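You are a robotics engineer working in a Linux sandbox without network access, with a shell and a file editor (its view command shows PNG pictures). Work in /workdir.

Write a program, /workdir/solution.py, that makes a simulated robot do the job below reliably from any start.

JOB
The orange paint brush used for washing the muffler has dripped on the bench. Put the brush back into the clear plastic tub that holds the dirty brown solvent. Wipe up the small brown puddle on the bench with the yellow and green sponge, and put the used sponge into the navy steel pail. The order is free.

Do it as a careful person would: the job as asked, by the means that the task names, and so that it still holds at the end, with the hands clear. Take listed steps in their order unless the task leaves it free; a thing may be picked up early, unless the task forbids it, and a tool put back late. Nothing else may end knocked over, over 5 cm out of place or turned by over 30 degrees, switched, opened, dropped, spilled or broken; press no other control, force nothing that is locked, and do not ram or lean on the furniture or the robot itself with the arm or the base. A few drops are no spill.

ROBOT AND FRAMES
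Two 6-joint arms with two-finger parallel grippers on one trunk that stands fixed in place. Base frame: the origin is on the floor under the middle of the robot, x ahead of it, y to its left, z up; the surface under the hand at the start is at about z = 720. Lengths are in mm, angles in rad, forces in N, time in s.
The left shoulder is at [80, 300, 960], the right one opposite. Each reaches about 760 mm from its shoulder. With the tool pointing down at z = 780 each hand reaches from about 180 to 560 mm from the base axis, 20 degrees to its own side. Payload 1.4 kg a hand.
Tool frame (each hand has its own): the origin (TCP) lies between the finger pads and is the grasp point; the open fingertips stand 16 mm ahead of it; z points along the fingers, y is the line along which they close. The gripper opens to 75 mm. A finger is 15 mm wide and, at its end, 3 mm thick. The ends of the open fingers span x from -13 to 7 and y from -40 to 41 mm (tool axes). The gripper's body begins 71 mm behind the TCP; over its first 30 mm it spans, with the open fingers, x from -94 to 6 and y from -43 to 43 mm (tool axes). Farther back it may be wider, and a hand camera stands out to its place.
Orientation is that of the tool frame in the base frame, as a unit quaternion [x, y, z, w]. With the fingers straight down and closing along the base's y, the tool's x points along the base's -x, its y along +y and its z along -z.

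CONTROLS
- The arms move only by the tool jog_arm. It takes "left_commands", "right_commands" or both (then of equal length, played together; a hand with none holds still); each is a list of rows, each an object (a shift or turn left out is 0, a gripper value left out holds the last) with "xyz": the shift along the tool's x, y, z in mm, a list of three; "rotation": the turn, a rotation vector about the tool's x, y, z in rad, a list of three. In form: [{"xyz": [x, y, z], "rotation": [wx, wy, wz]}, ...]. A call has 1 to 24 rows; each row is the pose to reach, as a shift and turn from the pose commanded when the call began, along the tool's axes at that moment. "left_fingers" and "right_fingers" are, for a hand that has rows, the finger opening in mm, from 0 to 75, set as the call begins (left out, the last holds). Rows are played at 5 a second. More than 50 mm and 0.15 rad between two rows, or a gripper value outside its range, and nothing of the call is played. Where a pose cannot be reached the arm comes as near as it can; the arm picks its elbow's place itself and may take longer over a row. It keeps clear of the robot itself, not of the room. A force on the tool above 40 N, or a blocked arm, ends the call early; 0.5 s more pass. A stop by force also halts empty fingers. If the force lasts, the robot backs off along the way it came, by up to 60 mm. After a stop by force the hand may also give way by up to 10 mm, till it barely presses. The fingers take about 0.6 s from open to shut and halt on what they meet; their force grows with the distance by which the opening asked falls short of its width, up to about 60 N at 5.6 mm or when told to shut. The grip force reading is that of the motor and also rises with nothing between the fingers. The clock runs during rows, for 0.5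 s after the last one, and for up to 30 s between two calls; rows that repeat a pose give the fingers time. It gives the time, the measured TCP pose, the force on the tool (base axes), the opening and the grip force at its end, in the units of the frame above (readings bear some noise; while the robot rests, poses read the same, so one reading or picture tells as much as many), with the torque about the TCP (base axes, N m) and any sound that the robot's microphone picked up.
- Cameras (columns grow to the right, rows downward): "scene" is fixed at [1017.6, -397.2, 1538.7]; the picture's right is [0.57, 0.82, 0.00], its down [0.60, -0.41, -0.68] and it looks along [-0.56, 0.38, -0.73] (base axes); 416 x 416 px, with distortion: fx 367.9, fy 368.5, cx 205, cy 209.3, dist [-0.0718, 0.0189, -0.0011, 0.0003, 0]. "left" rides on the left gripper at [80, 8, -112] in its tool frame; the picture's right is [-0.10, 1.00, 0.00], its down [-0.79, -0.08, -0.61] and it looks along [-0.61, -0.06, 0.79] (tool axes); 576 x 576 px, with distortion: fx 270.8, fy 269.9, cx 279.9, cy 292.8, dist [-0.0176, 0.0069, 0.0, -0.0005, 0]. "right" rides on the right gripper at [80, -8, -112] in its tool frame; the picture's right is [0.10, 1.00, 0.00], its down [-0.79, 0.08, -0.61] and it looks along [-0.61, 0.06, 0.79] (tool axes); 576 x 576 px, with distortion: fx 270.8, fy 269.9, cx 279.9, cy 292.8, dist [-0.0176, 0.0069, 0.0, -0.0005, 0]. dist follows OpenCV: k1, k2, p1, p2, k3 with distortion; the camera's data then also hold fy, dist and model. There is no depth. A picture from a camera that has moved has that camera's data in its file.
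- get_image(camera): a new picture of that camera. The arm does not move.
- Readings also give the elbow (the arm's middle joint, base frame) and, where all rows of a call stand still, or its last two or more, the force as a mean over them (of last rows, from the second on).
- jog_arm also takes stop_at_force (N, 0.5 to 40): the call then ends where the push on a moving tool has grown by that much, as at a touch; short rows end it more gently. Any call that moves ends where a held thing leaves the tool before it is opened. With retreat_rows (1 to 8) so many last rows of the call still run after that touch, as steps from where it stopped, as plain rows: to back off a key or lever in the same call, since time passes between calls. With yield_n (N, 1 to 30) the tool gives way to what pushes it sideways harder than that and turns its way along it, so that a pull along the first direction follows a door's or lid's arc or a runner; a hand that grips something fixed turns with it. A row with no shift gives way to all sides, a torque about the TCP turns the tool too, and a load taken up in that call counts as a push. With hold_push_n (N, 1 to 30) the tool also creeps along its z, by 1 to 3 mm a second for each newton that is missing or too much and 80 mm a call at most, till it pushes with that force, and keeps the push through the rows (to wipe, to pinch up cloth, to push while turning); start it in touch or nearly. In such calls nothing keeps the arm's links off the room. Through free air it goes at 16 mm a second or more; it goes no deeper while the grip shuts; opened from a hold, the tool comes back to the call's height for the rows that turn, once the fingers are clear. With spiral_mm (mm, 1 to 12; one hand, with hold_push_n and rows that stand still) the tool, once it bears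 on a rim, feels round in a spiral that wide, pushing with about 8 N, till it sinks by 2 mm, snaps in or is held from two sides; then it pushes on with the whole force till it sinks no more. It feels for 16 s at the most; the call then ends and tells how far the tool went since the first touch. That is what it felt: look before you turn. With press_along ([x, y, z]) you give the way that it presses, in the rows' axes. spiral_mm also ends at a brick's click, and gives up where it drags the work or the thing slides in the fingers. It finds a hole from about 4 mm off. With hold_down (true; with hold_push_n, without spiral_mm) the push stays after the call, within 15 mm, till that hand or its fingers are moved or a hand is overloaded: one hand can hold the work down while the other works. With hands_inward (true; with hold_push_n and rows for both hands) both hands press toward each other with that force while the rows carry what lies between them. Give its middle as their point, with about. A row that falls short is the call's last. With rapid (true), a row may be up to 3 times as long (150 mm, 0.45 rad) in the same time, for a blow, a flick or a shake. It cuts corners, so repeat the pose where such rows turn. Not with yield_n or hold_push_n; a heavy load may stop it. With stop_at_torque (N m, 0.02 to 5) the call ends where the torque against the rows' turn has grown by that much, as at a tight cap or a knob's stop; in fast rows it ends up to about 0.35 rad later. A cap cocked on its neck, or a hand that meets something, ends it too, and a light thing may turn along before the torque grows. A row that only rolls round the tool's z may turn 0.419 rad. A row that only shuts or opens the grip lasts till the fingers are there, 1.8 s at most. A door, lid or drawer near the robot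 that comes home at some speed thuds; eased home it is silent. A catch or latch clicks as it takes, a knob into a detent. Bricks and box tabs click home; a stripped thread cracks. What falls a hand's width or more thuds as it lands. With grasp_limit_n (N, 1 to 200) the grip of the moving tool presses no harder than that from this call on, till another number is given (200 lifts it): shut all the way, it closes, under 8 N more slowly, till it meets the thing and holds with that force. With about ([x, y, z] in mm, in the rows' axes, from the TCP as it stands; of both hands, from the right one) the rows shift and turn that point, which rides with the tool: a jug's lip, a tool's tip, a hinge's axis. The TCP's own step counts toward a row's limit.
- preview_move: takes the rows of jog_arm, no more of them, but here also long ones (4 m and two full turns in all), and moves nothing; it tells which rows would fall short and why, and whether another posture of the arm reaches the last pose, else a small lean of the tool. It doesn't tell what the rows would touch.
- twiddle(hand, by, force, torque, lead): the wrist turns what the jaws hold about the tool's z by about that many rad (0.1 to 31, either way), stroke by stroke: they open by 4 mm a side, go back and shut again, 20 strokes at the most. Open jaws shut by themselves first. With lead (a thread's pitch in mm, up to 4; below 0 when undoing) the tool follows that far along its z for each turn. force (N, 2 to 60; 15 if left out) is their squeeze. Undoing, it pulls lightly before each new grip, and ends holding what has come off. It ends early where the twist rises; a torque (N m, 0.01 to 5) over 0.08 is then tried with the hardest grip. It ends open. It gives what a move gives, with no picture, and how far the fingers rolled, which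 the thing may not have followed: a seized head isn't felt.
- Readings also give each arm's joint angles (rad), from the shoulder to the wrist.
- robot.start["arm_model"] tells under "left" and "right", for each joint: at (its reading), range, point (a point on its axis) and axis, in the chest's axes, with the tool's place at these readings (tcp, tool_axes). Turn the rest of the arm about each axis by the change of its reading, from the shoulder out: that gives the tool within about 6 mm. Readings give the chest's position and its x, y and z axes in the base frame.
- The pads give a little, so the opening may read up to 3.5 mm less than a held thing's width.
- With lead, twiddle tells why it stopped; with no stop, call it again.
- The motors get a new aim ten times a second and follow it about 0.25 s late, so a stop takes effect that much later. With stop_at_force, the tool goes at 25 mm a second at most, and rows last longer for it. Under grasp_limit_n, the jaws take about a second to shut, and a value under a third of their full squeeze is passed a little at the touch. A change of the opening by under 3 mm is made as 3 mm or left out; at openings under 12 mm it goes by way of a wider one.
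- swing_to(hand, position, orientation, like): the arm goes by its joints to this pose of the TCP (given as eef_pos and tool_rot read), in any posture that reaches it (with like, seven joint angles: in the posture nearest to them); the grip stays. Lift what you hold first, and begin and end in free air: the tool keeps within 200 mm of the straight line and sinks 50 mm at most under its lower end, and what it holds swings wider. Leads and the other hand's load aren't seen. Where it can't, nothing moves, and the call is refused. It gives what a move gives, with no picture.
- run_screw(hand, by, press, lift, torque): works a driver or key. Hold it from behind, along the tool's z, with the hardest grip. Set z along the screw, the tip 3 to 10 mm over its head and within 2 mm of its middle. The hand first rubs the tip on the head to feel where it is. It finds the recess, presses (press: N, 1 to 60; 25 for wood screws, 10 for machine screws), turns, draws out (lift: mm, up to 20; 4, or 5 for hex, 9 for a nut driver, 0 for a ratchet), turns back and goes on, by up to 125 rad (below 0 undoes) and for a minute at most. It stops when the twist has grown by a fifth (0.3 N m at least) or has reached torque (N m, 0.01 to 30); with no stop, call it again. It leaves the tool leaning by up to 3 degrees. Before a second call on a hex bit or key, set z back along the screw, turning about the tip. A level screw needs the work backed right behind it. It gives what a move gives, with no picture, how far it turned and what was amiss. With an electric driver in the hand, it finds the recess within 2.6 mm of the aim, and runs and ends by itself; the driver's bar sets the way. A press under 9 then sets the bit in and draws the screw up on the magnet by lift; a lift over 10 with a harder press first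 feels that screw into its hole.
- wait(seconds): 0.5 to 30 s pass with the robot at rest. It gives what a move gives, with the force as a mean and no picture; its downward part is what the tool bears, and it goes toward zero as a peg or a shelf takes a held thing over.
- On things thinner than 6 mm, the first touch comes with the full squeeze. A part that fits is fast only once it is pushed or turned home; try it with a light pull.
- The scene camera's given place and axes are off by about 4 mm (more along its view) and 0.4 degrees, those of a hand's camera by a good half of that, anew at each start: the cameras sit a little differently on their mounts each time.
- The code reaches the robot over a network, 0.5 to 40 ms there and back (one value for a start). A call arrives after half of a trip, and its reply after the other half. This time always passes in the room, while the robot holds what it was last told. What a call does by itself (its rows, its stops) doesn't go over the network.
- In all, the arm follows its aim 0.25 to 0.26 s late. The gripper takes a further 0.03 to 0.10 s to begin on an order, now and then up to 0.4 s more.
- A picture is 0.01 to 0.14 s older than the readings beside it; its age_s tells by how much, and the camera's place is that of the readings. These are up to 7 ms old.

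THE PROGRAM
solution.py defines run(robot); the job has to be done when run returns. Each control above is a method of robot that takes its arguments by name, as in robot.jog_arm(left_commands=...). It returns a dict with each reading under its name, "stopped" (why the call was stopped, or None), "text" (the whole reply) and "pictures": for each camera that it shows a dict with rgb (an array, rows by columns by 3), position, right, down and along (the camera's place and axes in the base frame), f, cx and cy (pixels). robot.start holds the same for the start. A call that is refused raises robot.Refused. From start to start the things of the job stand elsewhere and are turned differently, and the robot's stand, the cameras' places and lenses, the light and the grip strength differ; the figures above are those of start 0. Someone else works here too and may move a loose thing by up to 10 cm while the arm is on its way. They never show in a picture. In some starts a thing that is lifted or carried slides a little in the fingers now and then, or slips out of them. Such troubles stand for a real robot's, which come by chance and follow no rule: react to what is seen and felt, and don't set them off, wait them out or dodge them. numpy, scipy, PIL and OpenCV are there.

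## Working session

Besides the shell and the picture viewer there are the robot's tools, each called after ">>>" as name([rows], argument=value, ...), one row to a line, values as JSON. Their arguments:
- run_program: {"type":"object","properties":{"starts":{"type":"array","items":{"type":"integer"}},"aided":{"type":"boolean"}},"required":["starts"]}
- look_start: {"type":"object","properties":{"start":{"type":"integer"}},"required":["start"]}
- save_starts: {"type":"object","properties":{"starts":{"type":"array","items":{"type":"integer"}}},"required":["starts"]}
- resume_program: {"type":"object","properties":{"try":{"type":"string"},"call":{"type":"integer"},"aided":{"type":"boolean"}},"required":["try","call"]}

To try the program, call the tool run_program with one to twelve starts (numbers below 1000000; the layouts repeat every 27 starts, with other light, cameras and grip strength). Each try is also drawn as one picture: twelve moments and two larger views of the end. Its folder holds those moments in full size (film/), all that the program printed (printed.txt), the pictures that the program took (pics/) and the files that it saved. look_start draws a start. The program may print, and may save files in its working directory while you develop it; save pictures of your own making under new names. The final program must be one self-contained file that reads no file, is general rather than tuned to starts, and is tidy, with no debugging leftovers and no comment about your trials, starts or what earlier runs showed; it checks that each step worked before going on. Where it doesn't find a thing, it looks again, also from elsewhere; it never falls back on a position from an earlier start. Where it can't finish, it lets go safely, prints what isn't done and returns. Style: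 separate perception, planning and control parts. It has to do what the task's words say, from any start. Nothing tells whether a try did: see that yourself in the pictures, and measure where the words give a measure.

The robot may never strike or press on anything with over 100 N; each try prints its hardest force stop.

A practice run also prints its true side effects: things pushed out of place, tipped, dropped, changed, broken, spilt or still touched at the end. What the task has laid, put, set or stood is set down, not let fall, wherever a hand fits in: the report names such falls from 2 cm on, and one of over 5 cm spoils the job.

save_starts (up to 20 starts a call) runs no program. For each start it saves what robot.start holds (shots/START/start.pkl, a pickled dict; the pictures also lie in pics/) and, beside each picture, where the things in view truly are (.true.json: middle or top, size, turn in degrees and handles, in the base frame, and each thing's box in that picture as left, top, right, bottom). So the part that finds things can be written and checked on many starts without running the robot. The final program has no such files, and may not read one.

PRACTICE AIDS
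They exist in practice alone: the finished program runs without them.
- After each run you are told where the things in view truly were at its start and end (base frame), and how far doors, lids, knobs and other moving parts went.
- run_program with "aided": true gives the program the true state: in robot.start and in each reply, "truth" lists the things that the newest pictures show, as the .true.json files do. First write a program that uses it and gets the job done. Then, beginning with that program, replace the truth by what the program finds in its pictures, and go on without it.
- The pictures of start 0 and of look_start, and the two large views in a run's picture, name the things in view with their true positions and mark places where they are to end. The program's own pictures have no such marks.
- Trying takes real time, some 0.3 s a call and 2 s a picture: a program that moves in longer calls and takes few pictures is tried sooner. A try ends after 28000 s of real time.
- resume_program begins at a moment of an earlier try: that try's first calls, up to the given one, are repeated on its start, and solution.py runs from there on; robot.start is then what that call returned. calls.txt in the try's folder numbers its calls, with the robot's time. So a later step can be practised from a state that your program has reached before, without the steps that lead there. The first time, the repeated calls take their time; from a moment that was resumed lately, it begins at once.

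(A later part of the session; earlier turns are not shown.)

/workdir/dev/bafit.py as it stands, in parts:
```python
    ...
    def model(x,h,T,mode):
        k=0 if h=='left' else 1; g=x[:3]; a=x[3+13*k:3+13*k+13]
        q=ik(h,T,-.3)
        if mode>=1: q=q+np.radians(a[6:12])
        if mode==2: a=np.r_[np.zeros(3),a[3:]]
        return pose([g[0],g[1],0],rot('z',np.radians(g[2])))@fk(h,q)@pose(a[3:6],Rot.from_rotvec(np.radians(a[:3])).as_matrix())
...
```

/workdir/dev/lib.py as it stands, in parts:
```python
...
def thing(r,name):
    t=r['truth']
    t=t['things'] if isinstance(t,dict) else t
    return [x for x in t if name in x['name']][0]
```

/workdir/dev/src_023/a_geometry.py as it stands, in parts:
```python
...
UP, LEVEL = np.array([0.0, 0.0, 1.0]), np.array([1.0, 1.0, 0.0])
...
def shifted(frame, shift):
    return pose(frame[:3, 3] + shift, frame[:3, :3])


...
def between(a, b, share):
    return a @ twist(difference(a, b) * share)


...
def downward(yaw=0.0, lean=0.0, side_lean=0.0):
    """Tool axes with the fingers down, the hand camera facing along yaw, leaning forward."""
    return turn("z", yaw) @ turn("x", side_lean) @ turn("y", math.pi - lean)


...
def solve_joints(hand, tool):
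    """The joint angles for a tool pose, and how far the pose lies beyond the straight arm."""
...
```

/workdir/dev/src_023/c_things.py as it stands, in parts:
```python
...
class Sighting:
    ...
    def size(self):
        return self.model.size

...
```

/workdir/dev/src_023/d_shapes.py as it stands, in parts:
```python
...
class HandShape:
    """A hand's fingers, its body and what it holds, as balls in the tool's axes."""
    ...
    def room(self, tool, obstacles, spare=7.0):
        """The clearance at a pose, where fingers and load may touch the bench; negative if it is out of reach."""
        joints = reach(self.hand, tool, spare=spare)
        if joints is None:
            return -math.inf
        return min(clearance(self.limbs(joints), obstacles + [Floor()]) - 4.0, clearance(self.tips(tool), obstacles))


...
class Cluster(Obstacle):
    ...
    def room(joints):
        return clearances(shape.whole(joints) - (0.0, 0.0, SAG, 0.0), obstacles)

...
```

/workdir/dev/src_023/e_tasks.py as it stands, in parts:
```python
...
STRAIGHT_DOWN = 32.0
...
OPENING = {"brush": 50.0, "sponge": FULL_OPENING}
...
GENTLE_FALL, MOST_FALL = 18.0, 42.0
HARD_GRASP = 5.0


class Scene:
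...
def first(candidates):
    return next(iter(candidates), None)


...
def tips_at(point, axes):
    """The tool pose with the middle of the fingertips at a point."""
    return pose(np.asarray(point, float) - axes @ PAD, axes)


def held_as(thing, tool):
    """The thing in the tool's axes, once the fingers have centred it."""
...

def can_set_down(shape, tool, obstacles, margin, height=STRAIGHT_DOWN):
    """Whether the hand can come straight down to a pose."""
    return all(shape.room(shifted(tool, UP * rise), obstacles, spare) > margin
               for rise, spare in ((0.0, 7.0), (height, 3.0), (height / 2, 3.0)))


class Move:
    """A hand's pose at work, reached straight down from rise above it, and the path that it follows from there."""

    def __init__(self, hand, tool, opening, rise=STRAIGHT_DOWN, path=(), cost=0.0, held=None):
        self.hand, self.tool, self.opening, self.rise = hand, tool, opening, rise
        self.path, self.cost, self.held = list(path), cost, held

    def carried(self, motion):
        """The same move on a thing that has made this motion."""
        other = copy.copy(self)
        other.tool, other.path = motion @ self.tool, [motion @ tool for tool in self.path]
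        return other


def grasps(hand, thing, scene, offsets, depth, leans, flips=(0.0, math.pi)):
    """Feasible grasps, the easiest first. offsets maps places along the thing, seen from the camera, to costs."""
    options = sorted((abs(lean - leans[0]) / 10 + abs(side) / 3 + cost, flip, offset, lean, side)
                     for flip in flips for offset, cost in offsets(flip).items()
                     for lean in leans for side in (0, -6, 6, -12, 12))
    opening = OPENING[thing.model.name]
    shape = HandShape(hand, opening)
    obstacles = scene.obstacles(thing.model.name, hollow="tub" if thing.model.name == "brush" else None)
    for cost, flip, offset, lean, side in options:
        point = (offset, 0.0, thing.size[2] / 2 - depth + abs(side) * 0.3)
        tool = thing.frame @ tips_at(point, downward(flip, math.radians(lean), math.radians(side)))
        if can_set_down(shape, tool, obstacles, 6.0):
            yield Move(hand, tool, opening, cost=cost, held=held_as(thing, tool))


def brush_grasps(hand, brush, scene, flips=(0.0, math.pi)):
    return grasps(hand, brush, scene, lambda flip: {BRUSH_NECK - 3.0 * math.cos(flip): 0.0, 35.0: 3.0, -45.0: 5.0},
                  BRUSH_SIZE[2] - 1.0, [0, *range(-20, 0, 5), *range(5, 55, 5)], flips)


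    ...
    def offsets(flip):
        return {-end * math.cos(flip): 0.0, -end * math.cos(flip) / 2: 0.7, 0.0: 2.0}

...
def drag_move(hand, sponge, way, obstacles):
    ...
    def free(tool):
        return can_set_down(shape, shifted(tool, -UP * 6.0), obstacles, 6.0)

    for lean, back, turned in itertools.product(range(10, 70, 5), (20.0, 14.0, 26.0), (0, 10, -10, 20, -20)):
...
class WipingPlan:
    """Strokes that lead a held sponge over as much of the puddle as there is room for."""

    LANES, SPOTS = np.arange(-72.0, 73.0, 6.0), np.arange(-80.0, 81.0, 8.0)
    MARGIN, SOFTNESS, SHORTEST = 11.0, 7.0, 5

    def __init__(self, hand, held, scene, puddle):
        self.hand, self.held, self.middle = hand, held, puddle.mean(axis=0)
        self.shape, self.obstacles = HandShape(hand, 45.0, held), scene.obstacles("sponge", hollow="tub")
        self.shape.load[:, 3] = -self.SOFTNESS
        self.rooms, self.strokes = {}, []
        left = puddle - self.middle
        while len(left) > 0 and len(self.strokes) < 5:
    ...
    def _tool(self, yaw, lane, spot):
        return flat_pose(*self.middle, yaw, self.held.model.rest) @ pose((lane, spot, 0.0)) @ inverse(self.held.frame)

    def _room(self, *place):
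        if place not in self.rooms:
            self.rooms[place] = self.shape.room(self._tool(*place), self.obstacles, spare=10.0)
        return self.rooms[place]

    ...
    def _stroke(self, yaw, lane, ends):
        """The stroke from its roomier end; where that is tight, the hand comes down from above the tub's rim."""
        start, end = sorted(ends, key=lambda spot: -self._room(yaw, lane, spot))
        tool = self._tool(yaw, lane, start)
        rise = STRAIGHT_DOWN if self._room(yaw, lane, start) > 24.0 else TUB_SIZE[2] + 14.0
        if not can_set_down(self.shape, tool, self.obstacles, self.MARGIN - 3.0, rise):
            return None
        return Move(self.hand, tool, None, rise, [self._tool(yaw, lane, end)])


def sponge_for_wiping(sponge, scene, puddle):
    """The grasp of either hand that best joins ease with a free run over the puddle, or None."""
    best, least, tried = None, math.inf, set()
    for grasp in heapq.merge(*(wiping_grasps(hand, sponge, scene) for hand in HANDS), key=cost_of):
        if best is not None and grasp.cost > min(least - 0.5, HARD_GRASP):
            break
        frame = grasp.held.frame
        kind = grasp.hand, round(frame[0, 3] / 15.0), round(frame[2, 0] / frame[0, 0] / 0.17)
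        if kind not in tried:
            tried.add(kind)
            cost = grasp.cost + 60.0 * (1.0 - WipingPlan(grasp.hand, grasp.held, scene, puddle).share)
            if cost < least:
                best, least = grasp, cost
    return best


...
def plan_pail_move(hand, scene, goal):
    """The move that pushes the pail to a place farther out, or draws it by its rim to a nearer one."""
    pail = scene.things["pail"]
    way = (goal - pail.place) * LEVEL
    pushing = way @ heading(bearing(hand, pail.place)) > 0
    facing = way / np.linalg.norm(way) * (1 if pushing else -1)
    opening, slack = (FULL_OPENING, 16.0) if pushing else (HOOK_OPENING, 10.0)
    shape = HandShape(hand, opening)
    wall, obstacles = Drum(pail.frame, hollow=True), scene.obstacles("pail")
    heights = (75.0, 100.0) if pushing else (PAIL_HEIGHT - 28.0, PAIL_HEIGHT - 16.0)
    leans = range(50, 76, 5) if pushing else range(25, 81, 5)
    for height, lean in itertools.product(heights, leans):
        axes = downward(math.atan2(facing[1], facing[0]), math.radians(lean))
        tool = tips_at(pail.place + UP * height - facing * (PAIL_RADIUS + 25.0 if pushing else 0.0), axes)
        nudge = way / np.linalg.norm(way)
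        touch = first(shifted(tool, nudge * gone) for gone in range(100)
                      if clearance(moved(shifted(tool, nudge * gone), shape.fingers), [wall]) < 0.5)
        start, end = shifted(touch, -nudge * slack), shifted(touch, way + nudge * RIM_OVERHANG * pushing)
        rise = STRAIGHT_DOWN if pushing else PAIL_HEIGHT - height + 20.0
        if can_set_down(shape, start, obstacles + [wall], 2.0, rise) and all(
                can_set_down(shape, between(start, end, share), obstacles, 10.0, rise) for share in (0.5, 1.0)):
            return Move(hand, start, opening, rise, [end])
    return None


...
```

```bash
cd /workdir && python3 - <<'EOF'
p='src/e_tasks.py'; s=open(p).read()
old=s[s.index('def grasps(hand'):s.index('def brush_grasps')]
new='''def strain(hand, tool):
    """The cost of a pose close to the straight arm, which neither holds its place nor feels forces well."""
    return max(solve_joints(hand, tool)[1] + EASY_SPARE, 0.0) / 5.0


def grasps(hand, thing, scene, offsets, depth, leans, flips=(0.0, math.pi)):
    """Feasible grasps, the easiest first. offsets maps places along the thing, seen from the camera, to costs."""
    options = []
    for flip, lean, side in itertools.product(flips, leans, (0, -6, 6, -12, 12)):
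        axes = downward(flip, math.radians(lean), math.radians(side))
        for offset, cost in offsets(flip).items():
            tool = thing.frame @ tips_at((offset, 0.0, thing.size[2] / 2 - depth + abs(side) * 0.3), axes)
            options.append((cost + abs(lean - leans[0]) / 10 + abs(side) / 3 + strain(hand, tool), tool))
    opening = OPENING[thing.model.name]
    shape = HandShape(hand, opening)
    obstacles = scene.obstacles(thing.model.name, hollow="tub" if thing.model.name == "brush" else None)
    for cost, tool in sorted(options, key=lambda option: option[0]):
        if can_set_down(shape, tool, obstacles, 6.0):
            yield Move(hand, tool, opening, cost=cost, held=held_as(thing, tool))


'''
s=s.replace(old,new).replace('HARD_GRASP = 5.0\n','HARD_GRASP = 5.0\nEASY_SPARE = 20.0\n')
open(p,'w').write(s)
EOF
cp /tmp/a.txt /tmp/a0.txt; cp /tmp/b.txt /tmp/b0.txt
time (OMP_NUM_THREADS=1 python3 dev/tspare.py $(seq 108 121) > /tmp/a.txt 2>&1 &  OMP_NUM_THREADS=1 python3 dev/tspare.py $(seq 122 134) > /tmp/b.txt 2>&1; wait); cat /tmp/a.txt /tmp/b.txt
```

```text
108 0 brush l23/21 L25 c2.5 tub l188/165 | h4.0 sponge l26/24 L12 c4.0 cov 1.00 ['l14/11', 'l17/14'] | pull r28/14 push r140/136 lay l67/64 r84/80 low r20/20 f7
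109 1 brush r183/180 L0 c0.0 lay r101/98 l118/115 tub l110/98 | h2.9 sponge l18/16 L8 c2.9 cov 1.00 ['l17/14', 'l20/17', 'l12/9'] | pull r84/67 push r234/229 lay l45/42 r137/133 low r20/20 f7
110 2 brush r125/122 L5 c0.5 lay r64/62 l64/62 tub l88/75 | h5.7 drag l7/6 L45 sponge l39/36 L25 c2.5 cov 1.00 ['l40/37', 'l51/48'] | pull r58/42 push r208/203 lay l128/124 r70/66 low r20/20 f7
111 3 brush r86/84 L0 c0.0 lay r45/43 l85/82 tub l59/43 | h4.5 sponge l23/23 L45 c4.5 cov 1.00 ['l61/56', 'l126/123', 'l207/203'] | pull r15/5 push r77/73 lay l148/147 r39/36 low r20/20 f5
112 4 brush r124/121 L0 c0.0 lay r76/74 l32/29 tub l49/34 | h11.0 drag l11/10 L45 sponge l21/18 L25 c2.5 cov 1.00 ['l34/31', 'l20/18', 'l33/30'] | pull r11/4 push r49/46 lay l77/73 r36/33 low r20/20 f7
113 5 brush r113/111 L0 c0.0 lay r49/46 l64/62 tub l122/109 | h4.0 sponge l30/29 L40 c4.0 cov 1.00 ['l66/65', 'l49/47'] | pull r43/27 push r192/187 lay l150/148 r89/86 low r20/20 f7
114 6 brush r183/180 L0 c0.0 lay r94/91 l60/57 tub l78/66 | h4.0 sponge l22/19 L12 c4.0 cov 1.00 ['l14/11', 'l11/8', 'l10/8', 'l10/7'] | pull r27/14 push r139/135 lay l67/64 r84/80 low r20/20 f7
115 7 brush l29/26 L15 c1.5 tub l122/104 | h2.5 sponge l30/28 L25 c2.5 cov 1.00 ['l99/96', 'l26/23'] | pull r61/45 push r211/206 lay l152/149 r123/119 low r20/20 f7
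116 8 brush r200/196 L0 c0.0 lay r94/91 l60/57 tub l89/76 | h5.1 drag l14/10 L25 sponge l27/24 L0 c0.0 cov 1.00 ['l18/9', 'l12/9', 'l17/14'] | pull r107/89 push r258/253 lay l45/43 r104/101 low r20/20 f7
117 9 brush r233/229 L0 c0.0 lay r112/109 l39/36 tub l116/103 | h4.5 sponge r24/25 L45 c4.5 cov 1.00 ['r135/132', 'r111/108', 'r188/184'] | pull r98/81 push r249/244 lay r175/174 r70/66 low r20/20 f7
118 10 brush r88/85 L0 c0.0 lay r76/74 l32/29 tub l78/61 | hinf drag l11/7 L35 sponge l18/15 L13 c5.0 cov 0.74 ['l11/9', 'l15/12', 'l17/14', 'l12/9'] | pull r30/20 push r92/88 lay l10/7 r25/23 low r16/16 f5
119 11 brush r195/192 L0 c0.0 lay r178/175 l55/52 tub l97/84 | h2.1 sponge l20/17 L20 c2.1 cov 1.00 ['l63/52', 'l125/121', 'l114/102'] | pull r150/130 push r304/297 lay l139/136 r133/129 low r27/27 f7
120 12 brush l19/18 L30 c3.1 tub l194/170 | h0.0 sponge l69/66 L0 c0.0 cov 1.00 ['l17/15', 'l15/12'] | pull r34/21 push r126/122 lay l54/51 r39/37 low r17/17 f7
121 13 brush r126/123 L0 c0.0 lay r84/82 l56/54 tub l87/74 | h4.7 sponge l23/22 L35 c4.7 cov 1.00 ['l40/38', 'l31/29', 'l149/147'] | pull r36/21 push r185/181 lay l184/181 r108/105 low r20/20 f7
122 14 brush r101/99 L0 c0.0 lay r49/46 l122/120 tub l39/23 | hinf drag l19/15 L35 sponge l20/17 L0 c0.0 cov 1.00 ['l15/12', 'l11/9'] | pull r32/17 push r159/155 lay l54/51 r70/66 low r20/20 f7
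123 15 brush r76/73 L0 c0.0 lay r40/37 l30/27 tub l79/65 | h4.7 sponge l19/16 L13 c4.7 cov 0.92 ['l13/10', 'l11/9', 'l11/9', 'l13/10'] | pull r32/22 push r94/90 lay l30/27 r39/36 low r20/20 f5
124 16 brush l31/28 L5 c0.5 tub l170/153 | h1.0 sponge l25/22 L10 c1.0 cov 1.00 ['l52/49', 'l38/35'] | pull r135/115 push r288/281 lay l93/89 r123/119 low r27/27 f7
125 17 brush r68/67 L15 c1.5 lay r22/21 l60/57 tub l107/94 | h2.6 sponge l17/14 L6 c2.6 cov 1.00 ['l14/11', 'l12/9', 'l11/8', 'l12/9'] | pull r34/22 push r126/122 lay l54/51 r70/66 low r20/20 f7
126 18 brush l30/28 L30 c3.0 tub l213/188 | h2.3 sponge l19/16 L20 c2.3 cov 1.00 ['l102/99', 'l108/105'] | pull r34/20 push r162/157 lay l115/111 r116/112 low r20/20 f7
127 19 brush l30/28 L12 c4.0 tub l67/55 | h5.5 drag l7/3 L30 sponge l39/36 L20 c2.0 cov 1.00 ['l53/50', 'l52/49'] | pull r45/29 push r194/190 lay l123/119 r73/70 low r20/20 f7
128 20 brush r232/228 L0 c0.0 lay r143/140 l35/32 tub l165/146 | h2.5 sponge l25/23 L25 c2.5 cov 1.00 ['l30/27', 'l40/38'] | pull r20/5 push r169/164 lay l126/122 r104/101 low r20/20 f7
129 21 brush r86/83 L5 c0.5 lay r79/76 l139/136 tub l66/49 | h7.7 drag l19/17 L40 sponge l19/17 L10 c1.2 cov 1.00 ['l13/11', 'l11/9', 'l11/9', 'l11/9'] | pull r21/8 push r133/130 lay l22/20 r70/66 low r20/20 f7
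130 22 brush l38/36 L0 c0.0 tub l120/106 | h2.0 sponge l23/20 L20 c2.0 cov 0.99 ['l88/85', 'l27/24', 'l116/104', 'l110/99'] | pull r28/13 push r155/151 lay l113/109 r69/66 low r20/20 f7
131 23 brush r92/90 L0 c0.0 lay r78/76 l47/45 tub l69/54 | hinf drag l18/18 L50 sponge l15/12 L30 c4.1 cov 1.00 ['l16/14', 'l14/12'] | pull r28/18 push r90/86 lay l91/88 r58/55 low r27/27 f7
132 24 brush l57/54 L0 c0.0 tub l132/118 | h0.5 sponge l20/18 L5 c0.5 cov 1.00 ['l16/14', 'l15/13', 'l10/8'] | pull r39/24 push r188/184 lay l41/38 r119/115 low r20/20 f7
133 25 brush l44/42 L0 c0.0 tub l52/40 | h2.5 sponge l24/22 L25 c2.5 cov 1.00 ['l84/81', 'l15/13', 'l144/141'] | pull r44/28 push r193/188 lay l161/157 r62/59 low r20/20 f7
134 26 brush r223/220 L0 c0.0 lay r94/91 l60/57 tub l105/93 | h2.3 sponge l19/16 L6 c2.3 cov 1.00 ['l15/12', 'l13/10', 'l10/7'] | pull r34/22 push r126/122 lay l68/64 r84/80 low r20/20 f7
real	0m35.745s
user	1m6.330s
sys	0m0.104s
```

```bash
cd /workdir && python3 - <<'EOF'
p='src/e_tasks.py'; s=open(p).read()
s=s.replace('HARD_GRASP = 5.0\n','HARD_GRASP = 6.0\n')
s=s.replace('''        return can_set_down(shape, shifted(tool, -UP * 6.0), obstacles, 6.0)
''','''        return strain(hand, tool) < 1.0 and can_set_down(shape, shifted(tool, -UP * 6.0), obstacles, 6.0)
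''')
open(p,'w').write(s)
EOF
time (OMP_NUM_THREADS=1 python3 dev/tspare.py $(seq 108 121) > /tmp/a.txt 2>&1 &  OMP_NUM_THREADS=1 python3 dev/tspare.py $(seq 122 134) > /tmp/b.txt 2>&1; wait); cat /tmp/a.txt /tmp/b.txt | sed 's/brush.*| h/h/'
```

```text
108 0 h4.0 sponge l26/24 L12 c4.0 cov 1.00 ['l14/11', 'l17/14'] | pull r28/14 push r140/136 lay l67/64 r84/80 low r20/20 f7
109 1 h2.9 sponge l18/16 L8 c2.9 cov 1.00 ['l17/14', 'l20/17', 'l12/9'] | pull r84/67 push r234/229 lay l45/42 r137/133 low r20/20 f7
110 2 h5.7 sponge l25/25 L45 c5.7 cov 1.00 ['l93/87', 'l147/143'] | pull r58/42 push r208/203 lay l180/179 r70/66 low r20/20 f7
111 3 h4.5 sponge l23/23 L45 c4.5 cov 1.00 ['l61/56', 'l126/123', 'l207/203'] | pull r15/5 push r77/73 lay l148/147 r39/36 low r20/20 f5
112 4 h11.0 drag l28/28 L50 sponge l22/19 L25 c2.5 cov 1.00 ['l34/31', 'l20/18', 'l33/30'] | pull r11/4 push r49/46 lay l77/73 r36/33 low r20/20 f7
113 5 h4.0 sponge l30/29 L40 c4.0 cov 1.00 ['l66/65', 'l49/47'] | pull r43/27 push r192/187 lay l150/148 r89/86 low r20/20 f7
114 6 h4.0 sponge l22/19 L12 c4.0 cov 1.00 ['l14/11', 'l11/8', 'l10/8', 'l10/7'] | pull r27/14 push r139/135 lay l67/64 r84/80 low r20/20 f7
115 7 h2.5 sponge l30/28 L25 c2.5 cov 1.00 ['l99/96', 'l26/23'] | pull r61/45 push r211/206 lay l152/149 r123/119 low r20/20 f7
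116 8 h5.1 sponge l17/15 L13 c5.1 cov 1.00 ['l26/17', 'l10/7', 'l11/8'] | pull r107/89 push r258/253 lay l29/26 r104/101 low r20/20 f7
117 9 h4.5 sponge r24/25 L45 c4.5 cov 1.00 ['r135/132', 'r111/108', 'r188/184'] | pull r98/81 push r249/244 lay r175/174 r70/66 low r20/20 f7
118 10 hinf drag l26/24 L40 sponge l18/15 L13 c4.9 cov 0.74 ['l11/9', 'l15/12', 'l17/14', 'l12/9'] | pull r30/20 push r92/88 lay l10/7 r25/23 low r16/16 f5
119 11 h2.1 sponge l20/17 L20 c2.1 cov 1.00 ['l63/52', 'l125/121', 'l114/102'] | pull r150/130 push r304/297 lay l139/136 r133/129 low r27/27 f7
120 12 h0.0 sponge l69/66 L0 c0.0 cov 1.00 ['l17/15', 'l15/12'] | pull r34/21 push r126/122 lay l54/51 r39/37 low r17/17 f7
121 13 h4.7 sponge l23/22 L35 c4.7 cov 1.00 ['l40/38', 'l31/29', 'l149/147'] | pull r36/21 push r185/181 lay l184/181 r108/105 low r20/20 f7
122 14 hinf drag l19/15 L35 sponge l20/17 L0 c0.0 cov 1.00 ['l15/12', 'l11/9'] | pull r32/17 push r159/155 lay l54/51 r70/66 low r20/20 f7
123 15 h4.7 sponge l22/20 L13 c5.7 cov 0.96 ['l15/12', 'l11/9', 'l11/9', 'l13/10', 'l11/8'] | pull r32/22 push r94/90 lay l22/19 r39/36 low r20/20 f5
124 16 h1.0 sponge l25/22 L10 c1.0 cov 1.00 ['l52/49', 'l38/35'] | pull r135/115 push r288/281 lay l93/89 r123/119 low r27/27 f7
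125 17 h2.6 sponge l17/14 L6 c2.6 cov 1.00 ['l14/11', 'l12/9', 'l11/8', 'l12/9'] | pull r34/22 push r126/122 lay l54/51 r70/66 low r20/20 f7
126 18 h2.3 sponge l19/16 L20 c2.3 cov 1.00 ['l102/99', 'l108/105'] | pull r34/20 push r162/157 lay l115/111 r116/112 low r20/20 f7
127 19 h5.5 sponge l21/19 L25 c5.5 cov 1.00 ['l88/85', 'l81/71'] | pull r45/29 push r194/190 lay l159/156 r73/70 low r20/20 f7
128 20 h2.5 sponge l25/23 L25 c2.5 cov 1.00 ['l30/27', 'l40/38'] | pull r20/5 push r169/164 lay l126/122 r104/101 low r20/20 f7
129 21 h7.7 drag l19/17 L40 sponge l19/17 L10 c1.2 cov 1.00 ['l13/11', 'l11/9', 'l11/9', 'l11/9'] | pull r21/8 push r133/130 lay l22/20 r70/66 low r20/20 f7
130 22 h2.0 sponge l23/20 L20 c2.0 cov 0.99 ['l88/85', 'l27/24', 'l116/104', 'l110/99'] | pull r28/13 push r155/151 lay l113/109 r69/66 low r20/20 f7
131 23 hinf drag l18/18 L50 sponge l15/12 L30 c4.1 cov 1.00 ['l16/14', 'l14/12'] | pull r28/18 push r90/86 lay l91/88 r58/55 low r27/27 f7
132 24 h0.5 sponge l20/18 L5 c0.5 cov 1.00 ['l16/14', 'l15/13', 'l10/8'] | pull r39/24 push r188/184 lay l41/38 r119/115 low r20/20 f7
133 25 h2.5 sponge l24/22 L25 c2.5 cov 1.00 ['l84/81', 'l15/13', 'l144/141'] | pull r44/28 push r193/188 lay l161/157 r62/59 low r20/20 f7
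134 26 h2.3 sponge l19/16 L6 c2.3 cov 1.00 ['l15/12', 'l13/10', 'l10/7'] | pull r34/22 push r126/122 lay l68/64 r84/80 low r20/20 f7
real	0m34.023s
user	1m3.979s
sys	0m0.091s
```

```bash
cd /workdir && python3 - <<'EOF'
p='src/e_tasks.py'; s=open(p).read()
old=s[s.index('def can_set_down'):s.index('class Move')]
new='''def can_set_down(shape, tool, obstacles, margin, height=STRAIGHT_DOWN, spare=FAIR_SPARE):
    """Whether the hand can come straight down to a pose, with so much of the arm's length to spare."""
    return all(shape.room(shifted(tool, UP * rise), obstacles, spare - less) > margin
               for rise, less in ((0.0, 0.0), (height, 4.0), (height / 2, 4.0)))


'''
s=s.replace(old,new)
s=s.replace('EASY_SPARE = 20.0\n','LEAST_SPARE, FAIR_SPARE, EASY_SPARE = 7.0, 15.0, 20.0\n')
s=s.replace('''        if can_set_down(shape, tool, obstacles, 6.0):
            yield Move(hand, tool, opening, cost=cost''','''        if can_set_down(shape, tool, obstacles, 6.0, spare=LEAST_SPARE):
            yield Move(hand, tool, opening, cost=cost''')
s=s.replace('return strain(hand, tool) < 1.0 and can_set_down(shape, shifted(tool, -UP * 6.0), obstacles, 6.0)','return can_set_down(shape, shifted(tool, -UP * 6.0), obstacles, 6.0)')
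s=s.replace('MARGIN, SOFTNESS, SHORTEST = 11.0, 7.0, 5','MARGIN, SOFTNESS, SPARE, SHORTEST = 11.0, 7.0, 10.0, 5')
s=s.replace('self.shape.room(self._tool(*place), self.obstacles, spare=10.0)','self.shape.room(self._tool(*place), self.obstacles, self.SPARE)')
s=s.replace('can_set_down(self.shape, tool, self.obstacles, self.MARGIN - 3.0, rise):','can_set_down(self.shape, tool, self.obstacles, self.MARGIN - 3.0, rise, self.SPARE):')
s=s.replace('for height, lean in itertools.product(heights, leans):','for spare, height, lean in itertools.product((FAIR_SPARE, LEAST_SPARE), heights, leans):')
s=s.replace('''        if can_set_down(shape, start, obstacles + [wall], 2.0, rise) and all(
                can_set_down(shape, between(start, end, share), obstacles, 10.0, rise) for share in (0.5, 1.0)):''','''        if can_set_down(shape, start, obstacles + [wall], 2.0, rise, spare) and all(
                can_set_down(shape, between(start, end, share), obstacles, 10.0, rise, spare) for share in (0.5, 1.0)):''')
open(p,'w').write(s)
EOF
time (OMP_NUM_THREADS=1 python3 dev/tspare.py $(seq 108 121) > /tmp/a.txt 2>&1 &  OMP_NUM_THREADS=1 python3 dev/tspare.py $(seq 122 134) > /tmp/b.txt 2>&1; wait); cat /tmp/a.txt /tmp/b.txt;  OMP_NUM_THREADS=1 python3 dev/twipe.py 118 123 129 116 114 125
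```

```text
108 0 brush l23/21 L25 c2.5 tub l188/165 | h4.0 sponge l26/24 L12 c4.0 cov 1.00 ['l14/11', 'l17/14'] | pull r28/14 push r140/136 lay l67/64 r84/80 low r20/20 f7
109 1 brush r183/180 L0 c0.0 lay r101/98 l118/115 tub l110/98 | h2.9 sponge l18/16 L8 c2.9 cov 1.00 ['l17/14', 'l20/17', 'l12/9'] | pull r84/67 push r234/229 lay l45/42 r137/133 low r20/20 f7
110 2 brush r125/122 L5 c0.5 lay r64/62 l64/62 tub l88/75 | h5.7 sponge l25/25 L45 c5.7 cov 1.00 ['l93/87', 'l147/143'] | pull r58/42 push r208/203 lay l180/179 r70/66 low r20/20 f7
111 3 brush r86/84 L0 c0.0 lay r45/43 l85/82 tub l59/43 | h4.5 sponge l23/23 L45 c4.5 cov 1.00 ['l61/56', 'l126/123', 'l207/203'] | pull r21/13 push r77/73 lay l148/147 r39/36 low r20/20 f5
112 4 brush r124/121 L0 c0.0 lay r76/74 l32/29 tub l49/34 | h11.0 drag l28/28 L50 sponge l22/19 L25 c2.5 cov 1.00 ['l34/31', 'l20/18', 'l33/30'] | pull r17/12 push r49/46 lay l77/73 r36/33 low r20/20 f7
113 5 brush r113/111 L0 c0.0 lay r49/46 l64/62 tub l122/109 | h4.0 sponge l30/29 L40 c4.0 cov 1.00 ['l66/65', 'l49/47'] | pull r43/27 push r192/187 lay l150/148 r89/86 low r20/20 f7
114 6 brush r183/180 L0 c0.0 lay r94/91 l60/57 tub l78/66 | h4.0 sponge l22/19 L12 c4.0 cov 1.00 ['l14/11', 'l11/8', 'l10/8', 'l10/7'] | pull r27/14 push r139/135 lay l67/64 r84/80 low r20/20 f7
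115 7 brush l29/26 L15 c1.5 tub l122/104 | h2.5 sponge l30/28 L25 c2.5 cov 1.00 ['l99/96', 'l26/23'] | pull r61/45 push r211/206 lay l152/149 r123/119 low r20/20 f7
116 8 brush r200/196 L0 c0.0 lay r94/91 l60/57 tub l89/76 | h5.1 sponge l17/15 L13 c5.1 cov 1.00 ['l26/17', 'l10/7', 'l11/8'] | pull r107/89 push r258/253 lay l29/26 r104/101 low r20/20 f7
117 9 brush r233/229 L0 c0.0 lay r112/109 l39/36 tub l116/103 | h4.5 sponge r24/25 L45 c4.5 cov 1.00 ['r135/132', 'r111/108', 'r188/184'] | pull r98/81 push r249/244 lay r175/174 r70/66 low r20/20 f7
118 10 brush r88/85 L0 c0.0 lay r76/74 l32/29 tub l78/61 | hinf drag l26/24 L40 sponge l18/15 L13 c4.9 cov 0.74 ['l11/9', 'l15/12', 'l17/14', 'l12/9'] | pull r30/20 push r92/88 lay l24/21 r55/52 low r20/20 f7
119 11 brush r195/192 L0 c0.0 lay r178/175 l55/52 tub l97/84 | h2.1 sponge l20/17 L20 c2.1 cov 1.00 ['l63/52', 'l125/121', 'l114/102'] | pull r150/130 push r304/297 lay l139/136 r133/129 low r27/27 f7
120 12 brush l19/18 L30 c3.1 tub l194/170 | h0.0 sponge l69/66 L0 c0.0 cov 1.00 ['l17/15', 'l15/12'] | pull r34/21 push r126/122 lay l54/51 r39/37 low r17/17 f7
121 13 brush r126/123 L0 c0.0 lay r84/82 l56/54 tub l87/74 | h4.7 sponge l23/22 L35 c4.7 cov 1.00 ['l40/38', 'l31/29', 'l149/147'] | pull r36/21 push r185/181 lay l184/181 r108/105 low r20/20 f7
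122 14 brush r101/99 L0 c0.0 lay r49/46 l122/120 tub l39/23 | hinf drag l19/15 L35 sponge l20/17 L0 c0.0 cov 1.00 ['l15/12', 'l11/9'] | pull r32/17 push r159/155 lay l54/51 r70/66 low r20/20 f7
123 15 brush r76/73 L0 c0.0 lay r40/37 l30/27 tub l79/65 | h4.7 sponge l22/20 L13 c5.7 cov 0.96 ['l15/12', 'l11/9', 'l11/9', 'l13/10', 'l11/8'] | pull r32/22 push r94/90 lay l22/19 r39/36 low r20/20 f5
124 16 brush l31/28 L5 c0.5 tub l170/153 | h1.0 sponge l25/22 L10 c1.0 cov 1.00 ['l52/49', 'l38/35'] | pull r135/115 push r288/281 lay l93/89 r123/119 low r27/27 f7
125 17 brush r68/67 L15 c1.5 lay r22/21 l60/57 tub l107/94 | h2.6 sponge l17/14 L6 c2.6 cov 1.00 ['l14/11', 'l12/9', 'l11/8', 'l12/9'] | pull r34/22 push r126/122 lay l54/51 r70/66 low r20/20 f7
126 18 brush l30/28 L30 c3.0 tub l213/188 | h2.3 sponge l19/16 L20 c2.3 cov 1.00 ['l102/99', 'l108/105'] | pull r34/20 push r162/157 lay l115/111 r116/112 low r20/20 f7
127 19 brush l30/28 L12 c4.0 tub l67/55 | h5.5 sponge l21/19 L25 c5.5 cov 1.00 ['l88/85', 'l81/71'] | pull r45/29 push r194/190 lay l159/156 r73/70 low r20/20 f7
128 20 brush r232/228 L0 c0.0 lay r143/140 l35/32 tub l165/146 | h2.5 sponge l25/23 L25 c2.5 cov 1.00 ['l30/27', 'l40/38'] | pull r41/26 push r169/164 lay l126/122 r104/101 low r20/20 f7
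129 21 brush r86/83 L5 c0.5 lay r79/76 l139/136 tub l66/49 | h7.7 drag l19/17 L40 sponge l19/17 L10 c1.2 cov 1.00 ['l13/11', 'l11/9', 'l11/9', 'l11/9'] | pull r41/29 push r133/130 lay l22/20 r70/66 low r20/20 f7
130 22 brush l38/36 L0 c0.0 tub l120/106 | h2.0 sponge l23/20 L20 c2.0 cov 0.99 ['l88/85', 'l27/24', 'l116/104', 'l110/99'] | pull r28/13 push r155/151 lay l113/109 r69/66 low r20/20 f7
131 23 brush r92/90 L0 c0.0 lay r78/76 l47/45 tub l69/54 | hinf drag l18/18 L50 sponge l15/12 L30 c4.1 cov 1.00 ['l16/14', 'l14/12'] | pull r28/18 push r90/86 lay l91/88 r58/55 low r27/27 f7
132 24 brush l57/54 L0 c0.0 tub l132/118 | h0.5 sponge l20/18 L5 c0.5 cov 1.00 ['l16/14', 'l15/13', 'l10/8'] | pull r39/24 push r188/184 lay l41/38 r119/115 low r20/20 f7
133 25 brush l44/42 L0 c0.0 tub l52/40 | h2.5 sponge l24/22 L25 c2.5 cov 1.00 ['l84/81', 'l15/13', 'l144/141'] | pull r44/28 push r193/188 lay l161/157 r62/59 low r20/20 f7
134 26 brush r223/220 L0 c0.0 lay r94/91 l60/57 tub l105/93 | h2.3 sponge l19/16 L6 c2.3 cov 1.00 ['l15/12', 'l13/10', 'l10/7'] | pull r34/22 push r126/122 lay l68/64 r84/80 low r20/20 f7
118 brush r c0.0 off-17 lean-0 pitch -20 0.4s | sponge [674. 198.] hinf drag | l c4.9 off-3 lean5 cov 0.74 ['56/-150', '32/-135', '32/-150', '72/-150'] 5.9s | l c1.5 off-4 lean-15 cov 0.99 ['72/-30', '32/-45', '48/-45', '64/-15', '32/-15'] 3.9s
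123 brush r c0.0 off5 lean-0 pitch -20 0.4s | sponge [623. 133.] h4.7 | l c5.7 off9 lean5 cov 0.96 ['56/90', '80/-150', '32/90', '40/-150', '32/90'] 2.5s | l c1.5 off-4 lean-15 cov 1.00 ['64/-30'] 2.1s
129 brush r c0.5 off5 lean-5 pitch -20 0.4s | sponge [623.   3.] h7.7 drag | l c1.2 off-2 lean10 cov 1.00 ['72/-150', '64/75', '56/75', '48/75'] 0.5s
116 brush r c0.0 off-17 lean-0 pitch -20 0.4s | sponge [590.  59.] h5.1 | l c5.1 off-3 lean5 cov 1.00 ['72/-150^', '64/75', '56/-135'] 0.5s
114 brush r c0.0 off-17 lean-0 pitch -20 0.4s | sponge [607. 157.] h4.0 | l c4.0 off-3 lean-0 cov 1.00 ['72/-135', '96/-30', '64/-150', '64/-135'] 0.5s
125 brush r c1.5 off6 lean15 pitch -20 0.3s | sponge [582. 142.] h2.6 | l c2.6 off-3 lean-0 cov 1.00 ['80/-135', '96/-30', '64/-150', '64/-135'] 0.4s
real	0m34.761s
user	1m5.353s
sys	0m0.072s
```

```bash
cd /workdir && sed -i 's/grasp.cost > min(least - 0.5, HARD_GRASP):/grasp.cost > min(least - 0.5, HARD_GRASP + 1.0):/' src/e_tasks.py && OMP_NUM_THREADS=1 python3 dev/twipe.py 118 123 129 116 114 125 130; cat src/b_camera.py
```

```text
118 brush r c0.0 off-17 lean-0 pitch -20 0.4s | sponge [674. 198.] hinf drag | l c6.7 off-15 lean-15 cov 1.00 ['80/150', '72/105^', '64/150'] 8.4s
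123 brush r c0.0 off5 lean-0 pitch -20 0.3s | sponge [623. 133.] h4.7 | l c6.5 off-4 lean-25 cov 1.00 ['88/180', '80/105'] 3.0s
129 brush r c0.5 off5 lean-5 pitch -20 0.4s | sponge [623.   3.] h7.7 drag | l c1.2 off-2 lean10 cov 1.00 ['72/-150', '64/75', '56/75', '48/75'] 0.5s
116 brush r c0.0 off-17 lean-0 pitch -20 0.4s | sponge [590.  59.] h5.1 | l c5.1 off-3 lean5 cov 1.00 ['72/-150^', '64/75', '56/-135'] 0.4s
114 brush r c0.0 off-17 lean-0 pitch -20 0.4s | sponge [607. 157.] h4.0 | l c4.0 off-3 lean-0 cov 1.00 ['72/-135', '96/-30', '64/-150', '64/-135'] 0.5s
125 brush r c1.5 off6 lean15 pitch -20 0.3s | sponge [582. 142.] h2.6 | l c2.6 off-3 lean-0 cov 1.00 ['80/-135', '96/-30', '64/-150', '64/-135'] 0.4s
130 brush l c0.0 off-17 lean-0 pitch -20 0.1s | sponge [621. 267.] h2.0 | l c2.0 off-5 lean-20 cov 0.99 ['96/135', '88/75', '40/120^', '32/135^'] 1.3s | l c0.0 off-3 lean-0 cov 1.00 ['64/75^'] 0.7s
# ======================================================================================
# Perception: pictures and calibration
# ======================================================================================

WORK_AREA = (220.0, 900.0, -500.0, 440.0)


class Sheet:
    """A level grid of points over the bench on which pictures are laid out."""

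    def __init__(self, area=WORK_AREA, cell=1.0):
        self.corner, self.cell = np.array([area[0], area[2]]), cell
        self.x, self.y = np.meshgrid(np.arange(area[0], area[1], cell), np.arange(area[2], area[3], cell))

    @classmethod
    def around(cls, point, half, cell=1.0):
        return cls((point[0] - half, point[0] + half, point[1] - half, point[1] + half), cell)

    def points(self, height):
        return np.stack([self.x, self.y, np.full_like(self.x, height)], axis=-1)

    def to_bench(self, cells):
        return self.corner + np.asarray(cells, float) * self.cell

    def to_cells(self, points):
        return (np.asarray(points, float)[..., :2] - self.corner) / self.cell


class View:
    """One picture with its lens and its camera's pose, which the calibration refines."""

    def __init__(self, camera, picture):
        self.camera = camera
        self.rgb = np.ascontiguousarray(picture["rgb"], dtype=np.uint8)
        u, _, v = np.linalg.svd(np.array([picture["right"], picture["down"], picture["along"]], float).T)
        self.given = pose(picture["position"], u @ v)
        self.pose = self.given
        self.focal = float(picture["f"])
        self.lens = np.array([[self.focal, 0, picture["cx"]],
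                              [0, picture.get("fy", self.focal), picture["cy"]], [0, 0, 1]], float)
        self.distortion = np.array(picture.get("dist", np.zeros(5)), float)
        self.open = np.ones(self.rgb.shape[:2], np.uint8)
        self.joints, self.colours, self.masks, self.found = None, None, {}, {}

    @property
    def position(self):
        return self.pose[:3, 3]

    def project(self, points):
        local = (np.asarray(points, float) - self.position) @ self.pose[:3, :3]
        depth = np.maximum(local[..., 2], 1e-3)
        x, y = np.clip(local[..., 0] / depth, -1.6, 1.6), np.clip(local[..., 1] / depth, -1.6, 1.6)
        k1, k2, p1, p2, k3 = self.distortion
        r = x * x + y * y
        radial = 1 + r * (k1 + r * (k2 + r * k3))
        column = self.lens[0, 0] * (x * radial + 2 * p1 * x * y + p2 * (r + 2 * x * x)) + self.lens[0, 2]
        row = self.lens[1, 1] * (y * radial + p1 * (r + 2 * y * y) + 2 * p2 * x * y) + self.lens[1, 2]
        return np.where(local[..., 2:] > 1.0, np.stack([column, row], axis=-1), -1000.0)

    def rays(self, pixels):
        """The directions of pixels in the camera's axes."""
        flat = cv2.undistortPoints(np.array(pixels, float).reshape(-1, 1, 2), self.lens, self.distortion)
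        return np.c_[flat.reshape(-1, 2), np.ones(len(flat))]

    def land(self, rays, height):
        """Where rays meet the level plane at that height."""
        directions = rays @ self.pose[:3, :3].T
        return self.position + directions * ((height - self.position[2]) / np.minimum(directions[:, 2:], -1e-3))

    def sample(self, image, points):
        """The image's values at a two-dimensional array of points in space; 0 outside."""
        pixels = self.project(points).astype(np.float32)
        return cv2.remap(image, pixels[..., 0], pixels[..., 1], cv2.INTER_LINEAR)

    def sees(self, points):
        """Whether points fall in the picture and clear of the camera's own hand."""
        points = np.asarray(points, float)
        grid = points if points.ndim == 3 else points.reshape(1, -1, 3)
        return (self.sample(self.open * 255, grid) == 255).reshape(points.shape[:-1])

    def footprint(self, points):
        """The length that one pixel covers on a level surface at these points."""
        offset = np.asarray(points, float) - self.position
        return np.sum(offset ** 2, axis=-1) / (self.focal * np.maximum(-offset[..., 2], 1.0))

    def hide(self, points, grow=3):
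        """Marks the outline of a convex body as hidden."""
        local = (points - self.position) @ self.pose[:3, :3]
        pixels = self.project(points[local[:, 2] > 5.0])
        if len(pixels) >= 3:
            hull = cv2.convexHull(pixels.astype(np.int32))
            cv2.fillConvexPoly(self.open, hull, 0)
            cv2.polylines(self.open, [hull], True, 0, 2 * grow)

    def hide_balls(self, balls):
        """Marks balls (x, y, z, radius) as hidden."""
        depths = (balls[:, :3] - self.position) @ self.pose[:3, 2]
        for pixel, depth, radius in zip(self.project(balls[:, :3]), depths, balls[:, 3]):
            if depth > 40.0:
                cv2.circle(self.open, (int(pixel[0]), int(pixel[1])), int(self.focal * (radius + 8.0) / depth), 0, -1)


def blur(image, sigma):
    return cv2.GaussianBlur(np.asarray(image, np.float32), (0, 0), sigma)


def masked_blur(image, mask, sigma):
    return blur(image * mask, sigma) / (blur(mask, sigma) + 1e-6)


class Calibration:
    """Fits the arms' joint offsets and the cameras' mounts so that all pictures agree on the bench's marks."""

    HAND_SPREAD = np.r_[np.radians([1.5, 0.8, 1.2, 1.5, 1.5, 1.5]), 2.5, 2.5, 3.0, np.radians([0.3] * 3)]
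    SCENE_SPREAD = np.r_[4.0, 4.0, 8.0, np.radians([0.4] * 3)]
    HAND_PLAY = np.r_[1.2, 1.2, 1.2, np.radians([0.25] * 3)]
    SCENE_PLAY = np.r_[0.05, 0.05, 0.05, np.radians([0.005] * 3)]
    SLOTS = {"left": slice(0, 12), "right": slice(12, 24), "scene": slice(24, 30)}
    PARTNERS = 7

    def __init__(self, mounts):
        self.mounts = mounts
        self.spread = np.r_[self.HAND_SPREAD, self.HAND_SPREAD, self.SCENE_SPREAD]
        self.errors = np.zeros(len(self.spread))
        self.views, self.marks, self.pairs = [], [], []
        self.sheet = Sheet(cell=1.25)
        self.sift = cv2.SIFT_create(1200, contrastThreshold=0.02)

    def joint_offsets(self, hand):
        return self.errors[self.SLOTS[hand]][:6]

    def true_pose(self, hand, read):
        return tool_pose(hand, solve_joints(hand, read)[0] + self.joint_offsets(hand))

    def read_pose(self, hand, true):
        return tool_pose(hand, solve_joints(hand, true)[0] - self.joint_offsets(hand))

    def camera_mount(self, hand):
        return self.mounts[hand] @ twist(self.errors[self.SLOTS[hand]][6:])

    def predict(self, view, errors=None):
        own = (self.errors if errors is None else errors)[self.SLOTS[view.camera]]
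        if view.camera == "scene":
            return view.given @ twist(own)
        return tool_pose(view.camera, view.joints + own[:6]) @ self.mounts[view.camera] @ twist(own[6:])

    def links(self, camera):
        """How many pairs of pictures tie that camera to the others."""
        return sum(camera in (self.views[a].camera, self.views[b].camera) for a, b, _, _ in self.pairs)

    def add(self, view):
        marks = self._find_marks(view)
        if marks is None:
            return
        found = [(other, self._match(view, marks, other)) for other in range(len(self.views))
                 if "scene" != view.camera or "scene" != self.views[other].camera]
        found = sorted((item for item in found if item[1] is not None),
                       key=lambda item: (self.views[item[0]].camera != "scene", -len(item[1][0])))
        for other, (mine, theirs) in found[:self.PARTNERS]:
            self.pairs.append((len(self.views), other, marks[0][mine], self.marks[other][0][theirs]))
        self.views.append(view)
        self.marks.append(marks)

    def _find_marks(self, view):
        points = self.sheet.points(BENCH)
        usable = view.sees(points) & (view.footprint(points) < 5.0)
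        usable = cv2.erode(usable.astype(np.uint8), np.ones((7, 7), np.uint8))
        grey = cv2.cvtColor(view.rgb, cv2.COLOR_RGB2GRAY).astype(np.float32)
        shade = blur(np.log(view.sample(blur(grey, 0.6), points) + 8.0), 0.8)
        detail = np.clip(128 + 500 * (shade - masked_blur(shade, usable, 12)) * usable, 0, 255).astype(np.uint8)
        spots = {}
        for spot in self.sift.detect(detail, usable):
            spot.angle = 0.0
            spots[spot.pt] = spot
        if len(spots) < 12:
            return None
        spots, looks = self.sift.compute(detail, list(spots.values()))
        places = self.sheet.to_bench([spot.pt for spot in spots])
        return view.rays(view.project(np.c_[places, np.full(len(places), BENCH)])), looks

    def _match(self, view, marks, other):
        here = view.land(marks[0], BENCH)[:, :2]
        there = self.views[other].land(self.marks[other][0], BENCH)[:, :2]
        a, b = marks[1], self.marks[other][1]
        unlike = np.sum(a * a, axis=1)[:, None] + np.sum(b * b, axis=1) - 2 * a @ b.T
        apart = np.sum(here ** 2, axis=1)[:, None] + np.sum(there ** 2, axis=1) - 2 * here @ there.T
        unlike[apart > 70.0 ** 2] = 1e8
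        best, second = np.partition(unlike, 1, axis=1)[:, :2].T
        mine = np.flatnonzero((best < 0.64 * second) & (best < 330.0 ** 2))
        if len(mine) < 12:
            return None
        theirs = np.argmin(unlike[mine], axis=1)
        _, agree = cv2.findHomography(here[mine], there[theirs], cv2.RANSAC, 2.0)
        if agree is None or agree.sum() < 12:
            return None
        keep = np.flatnonzero(agree)
        keep = keep[::len(keep) // 60 + 1]
        return mine[keep], theirs[keep]

    @staticmethod
    def _landing(view, rays):
        """Where rays meet the bench, how that changes with the camera's pose, and its blur."""
        points = view.land(rays, BENCH)
        arms = points - view.position
        axes = view.pose[:3, :3].T
        motion = np.concatenate([np.broadcast_to(axes, (len(arms), 3, 3)), np.cross(axes, arms[:, None])], axis=1)
        slide = motion[..., :2] - motion[..., 2:] * (arms[:, :2] / arms[:, 2:])[:, None]
        return points[:, :2], slide.transpose(0, 2, 1), view.footprint(points)

    def solve(self, rounds=7):
        shared = len(self.errors)
        size = shared + 6 * len(self.views)
        block = [np.arange(6) + shared + 6 * index for index in range(len(self.views))]
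        for left_over in reversed(range(rounds)):
            normal, gradient = np.zeros((size, size)), np.zeros(size)

            def account(columns, slopes, misfit):
                normal[np.ix_(columns, columns)] += slopes.T @ slopes
                gradient[columns] += slopes.T @ misfit

            account(np.arange(shared), np.diag(1 / self.spread), self.errors / self.spread)
            for view, columns in zip(self.views, block):
                play = self.SCENE_PLAY if view.camera == "scene" else self.HAND_PLAY
                own = np.arange(shared)[self.SLOTS[view.camera]]
                expected = self.predict(view)
                slopes = np.array([difference(expected, self.predict(view, self.errors + nudge)) / nudge.sum()
                                   for nudge in np.diag(self.spread * 0.05)[own]]).T
                account(np.r_[own, columns], np.c_[-slopes, np.eye(6)] / play[:, None],
                        difference(expected, view.pose) / play)
            tolerance = max(1.0, 2.5 ** (left_over - 2))
            for a, b, rays_a, rays_b in self.pairs:
                place_a, slope_a, blur_a = self._landing(self.views[a], rays_a)
                place_b, slope_b, blur_b = self._landing(self.views[b], rays_b)
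                noise = 0.5 + 0.4 * np.hypot(blur_a, blur_b)
                gap = np.linalg.norm(place_a - place_b, axis=1) / (noise * tolerance)
                weight = 1 / (noise * np.sqrt(1 + gap ** 2))
                slopes = np.concatenate([slope_a, -slope_b], axis=2) * weight[:, None, None]
                account(np.r_[block[a], block[b]], slopes.reshape(-1, 12),
                        ((place_a - place_b) * weight[:, None]).ravel())
            step = -np.linalg.solve(normal, gradient)
            self.errors = self.errors + step[:shared]
            for view, columns in zip(self.views, block):
                view.pose = view.pose @ twist(step[columns])


def hide_own_hand(view, tool, width):
    for side in (1, -1):
        view.hide(apply(tool, finger_corners(side, width)), grow=6)
    view.hide(apply(tool, box_corners((-94, -46, -101), (6, 46, -65))), grow=7)
    view.hide(apply(tool, box_corners((-75, -35, -200), (-10, 35, -90))), grow=9)
```

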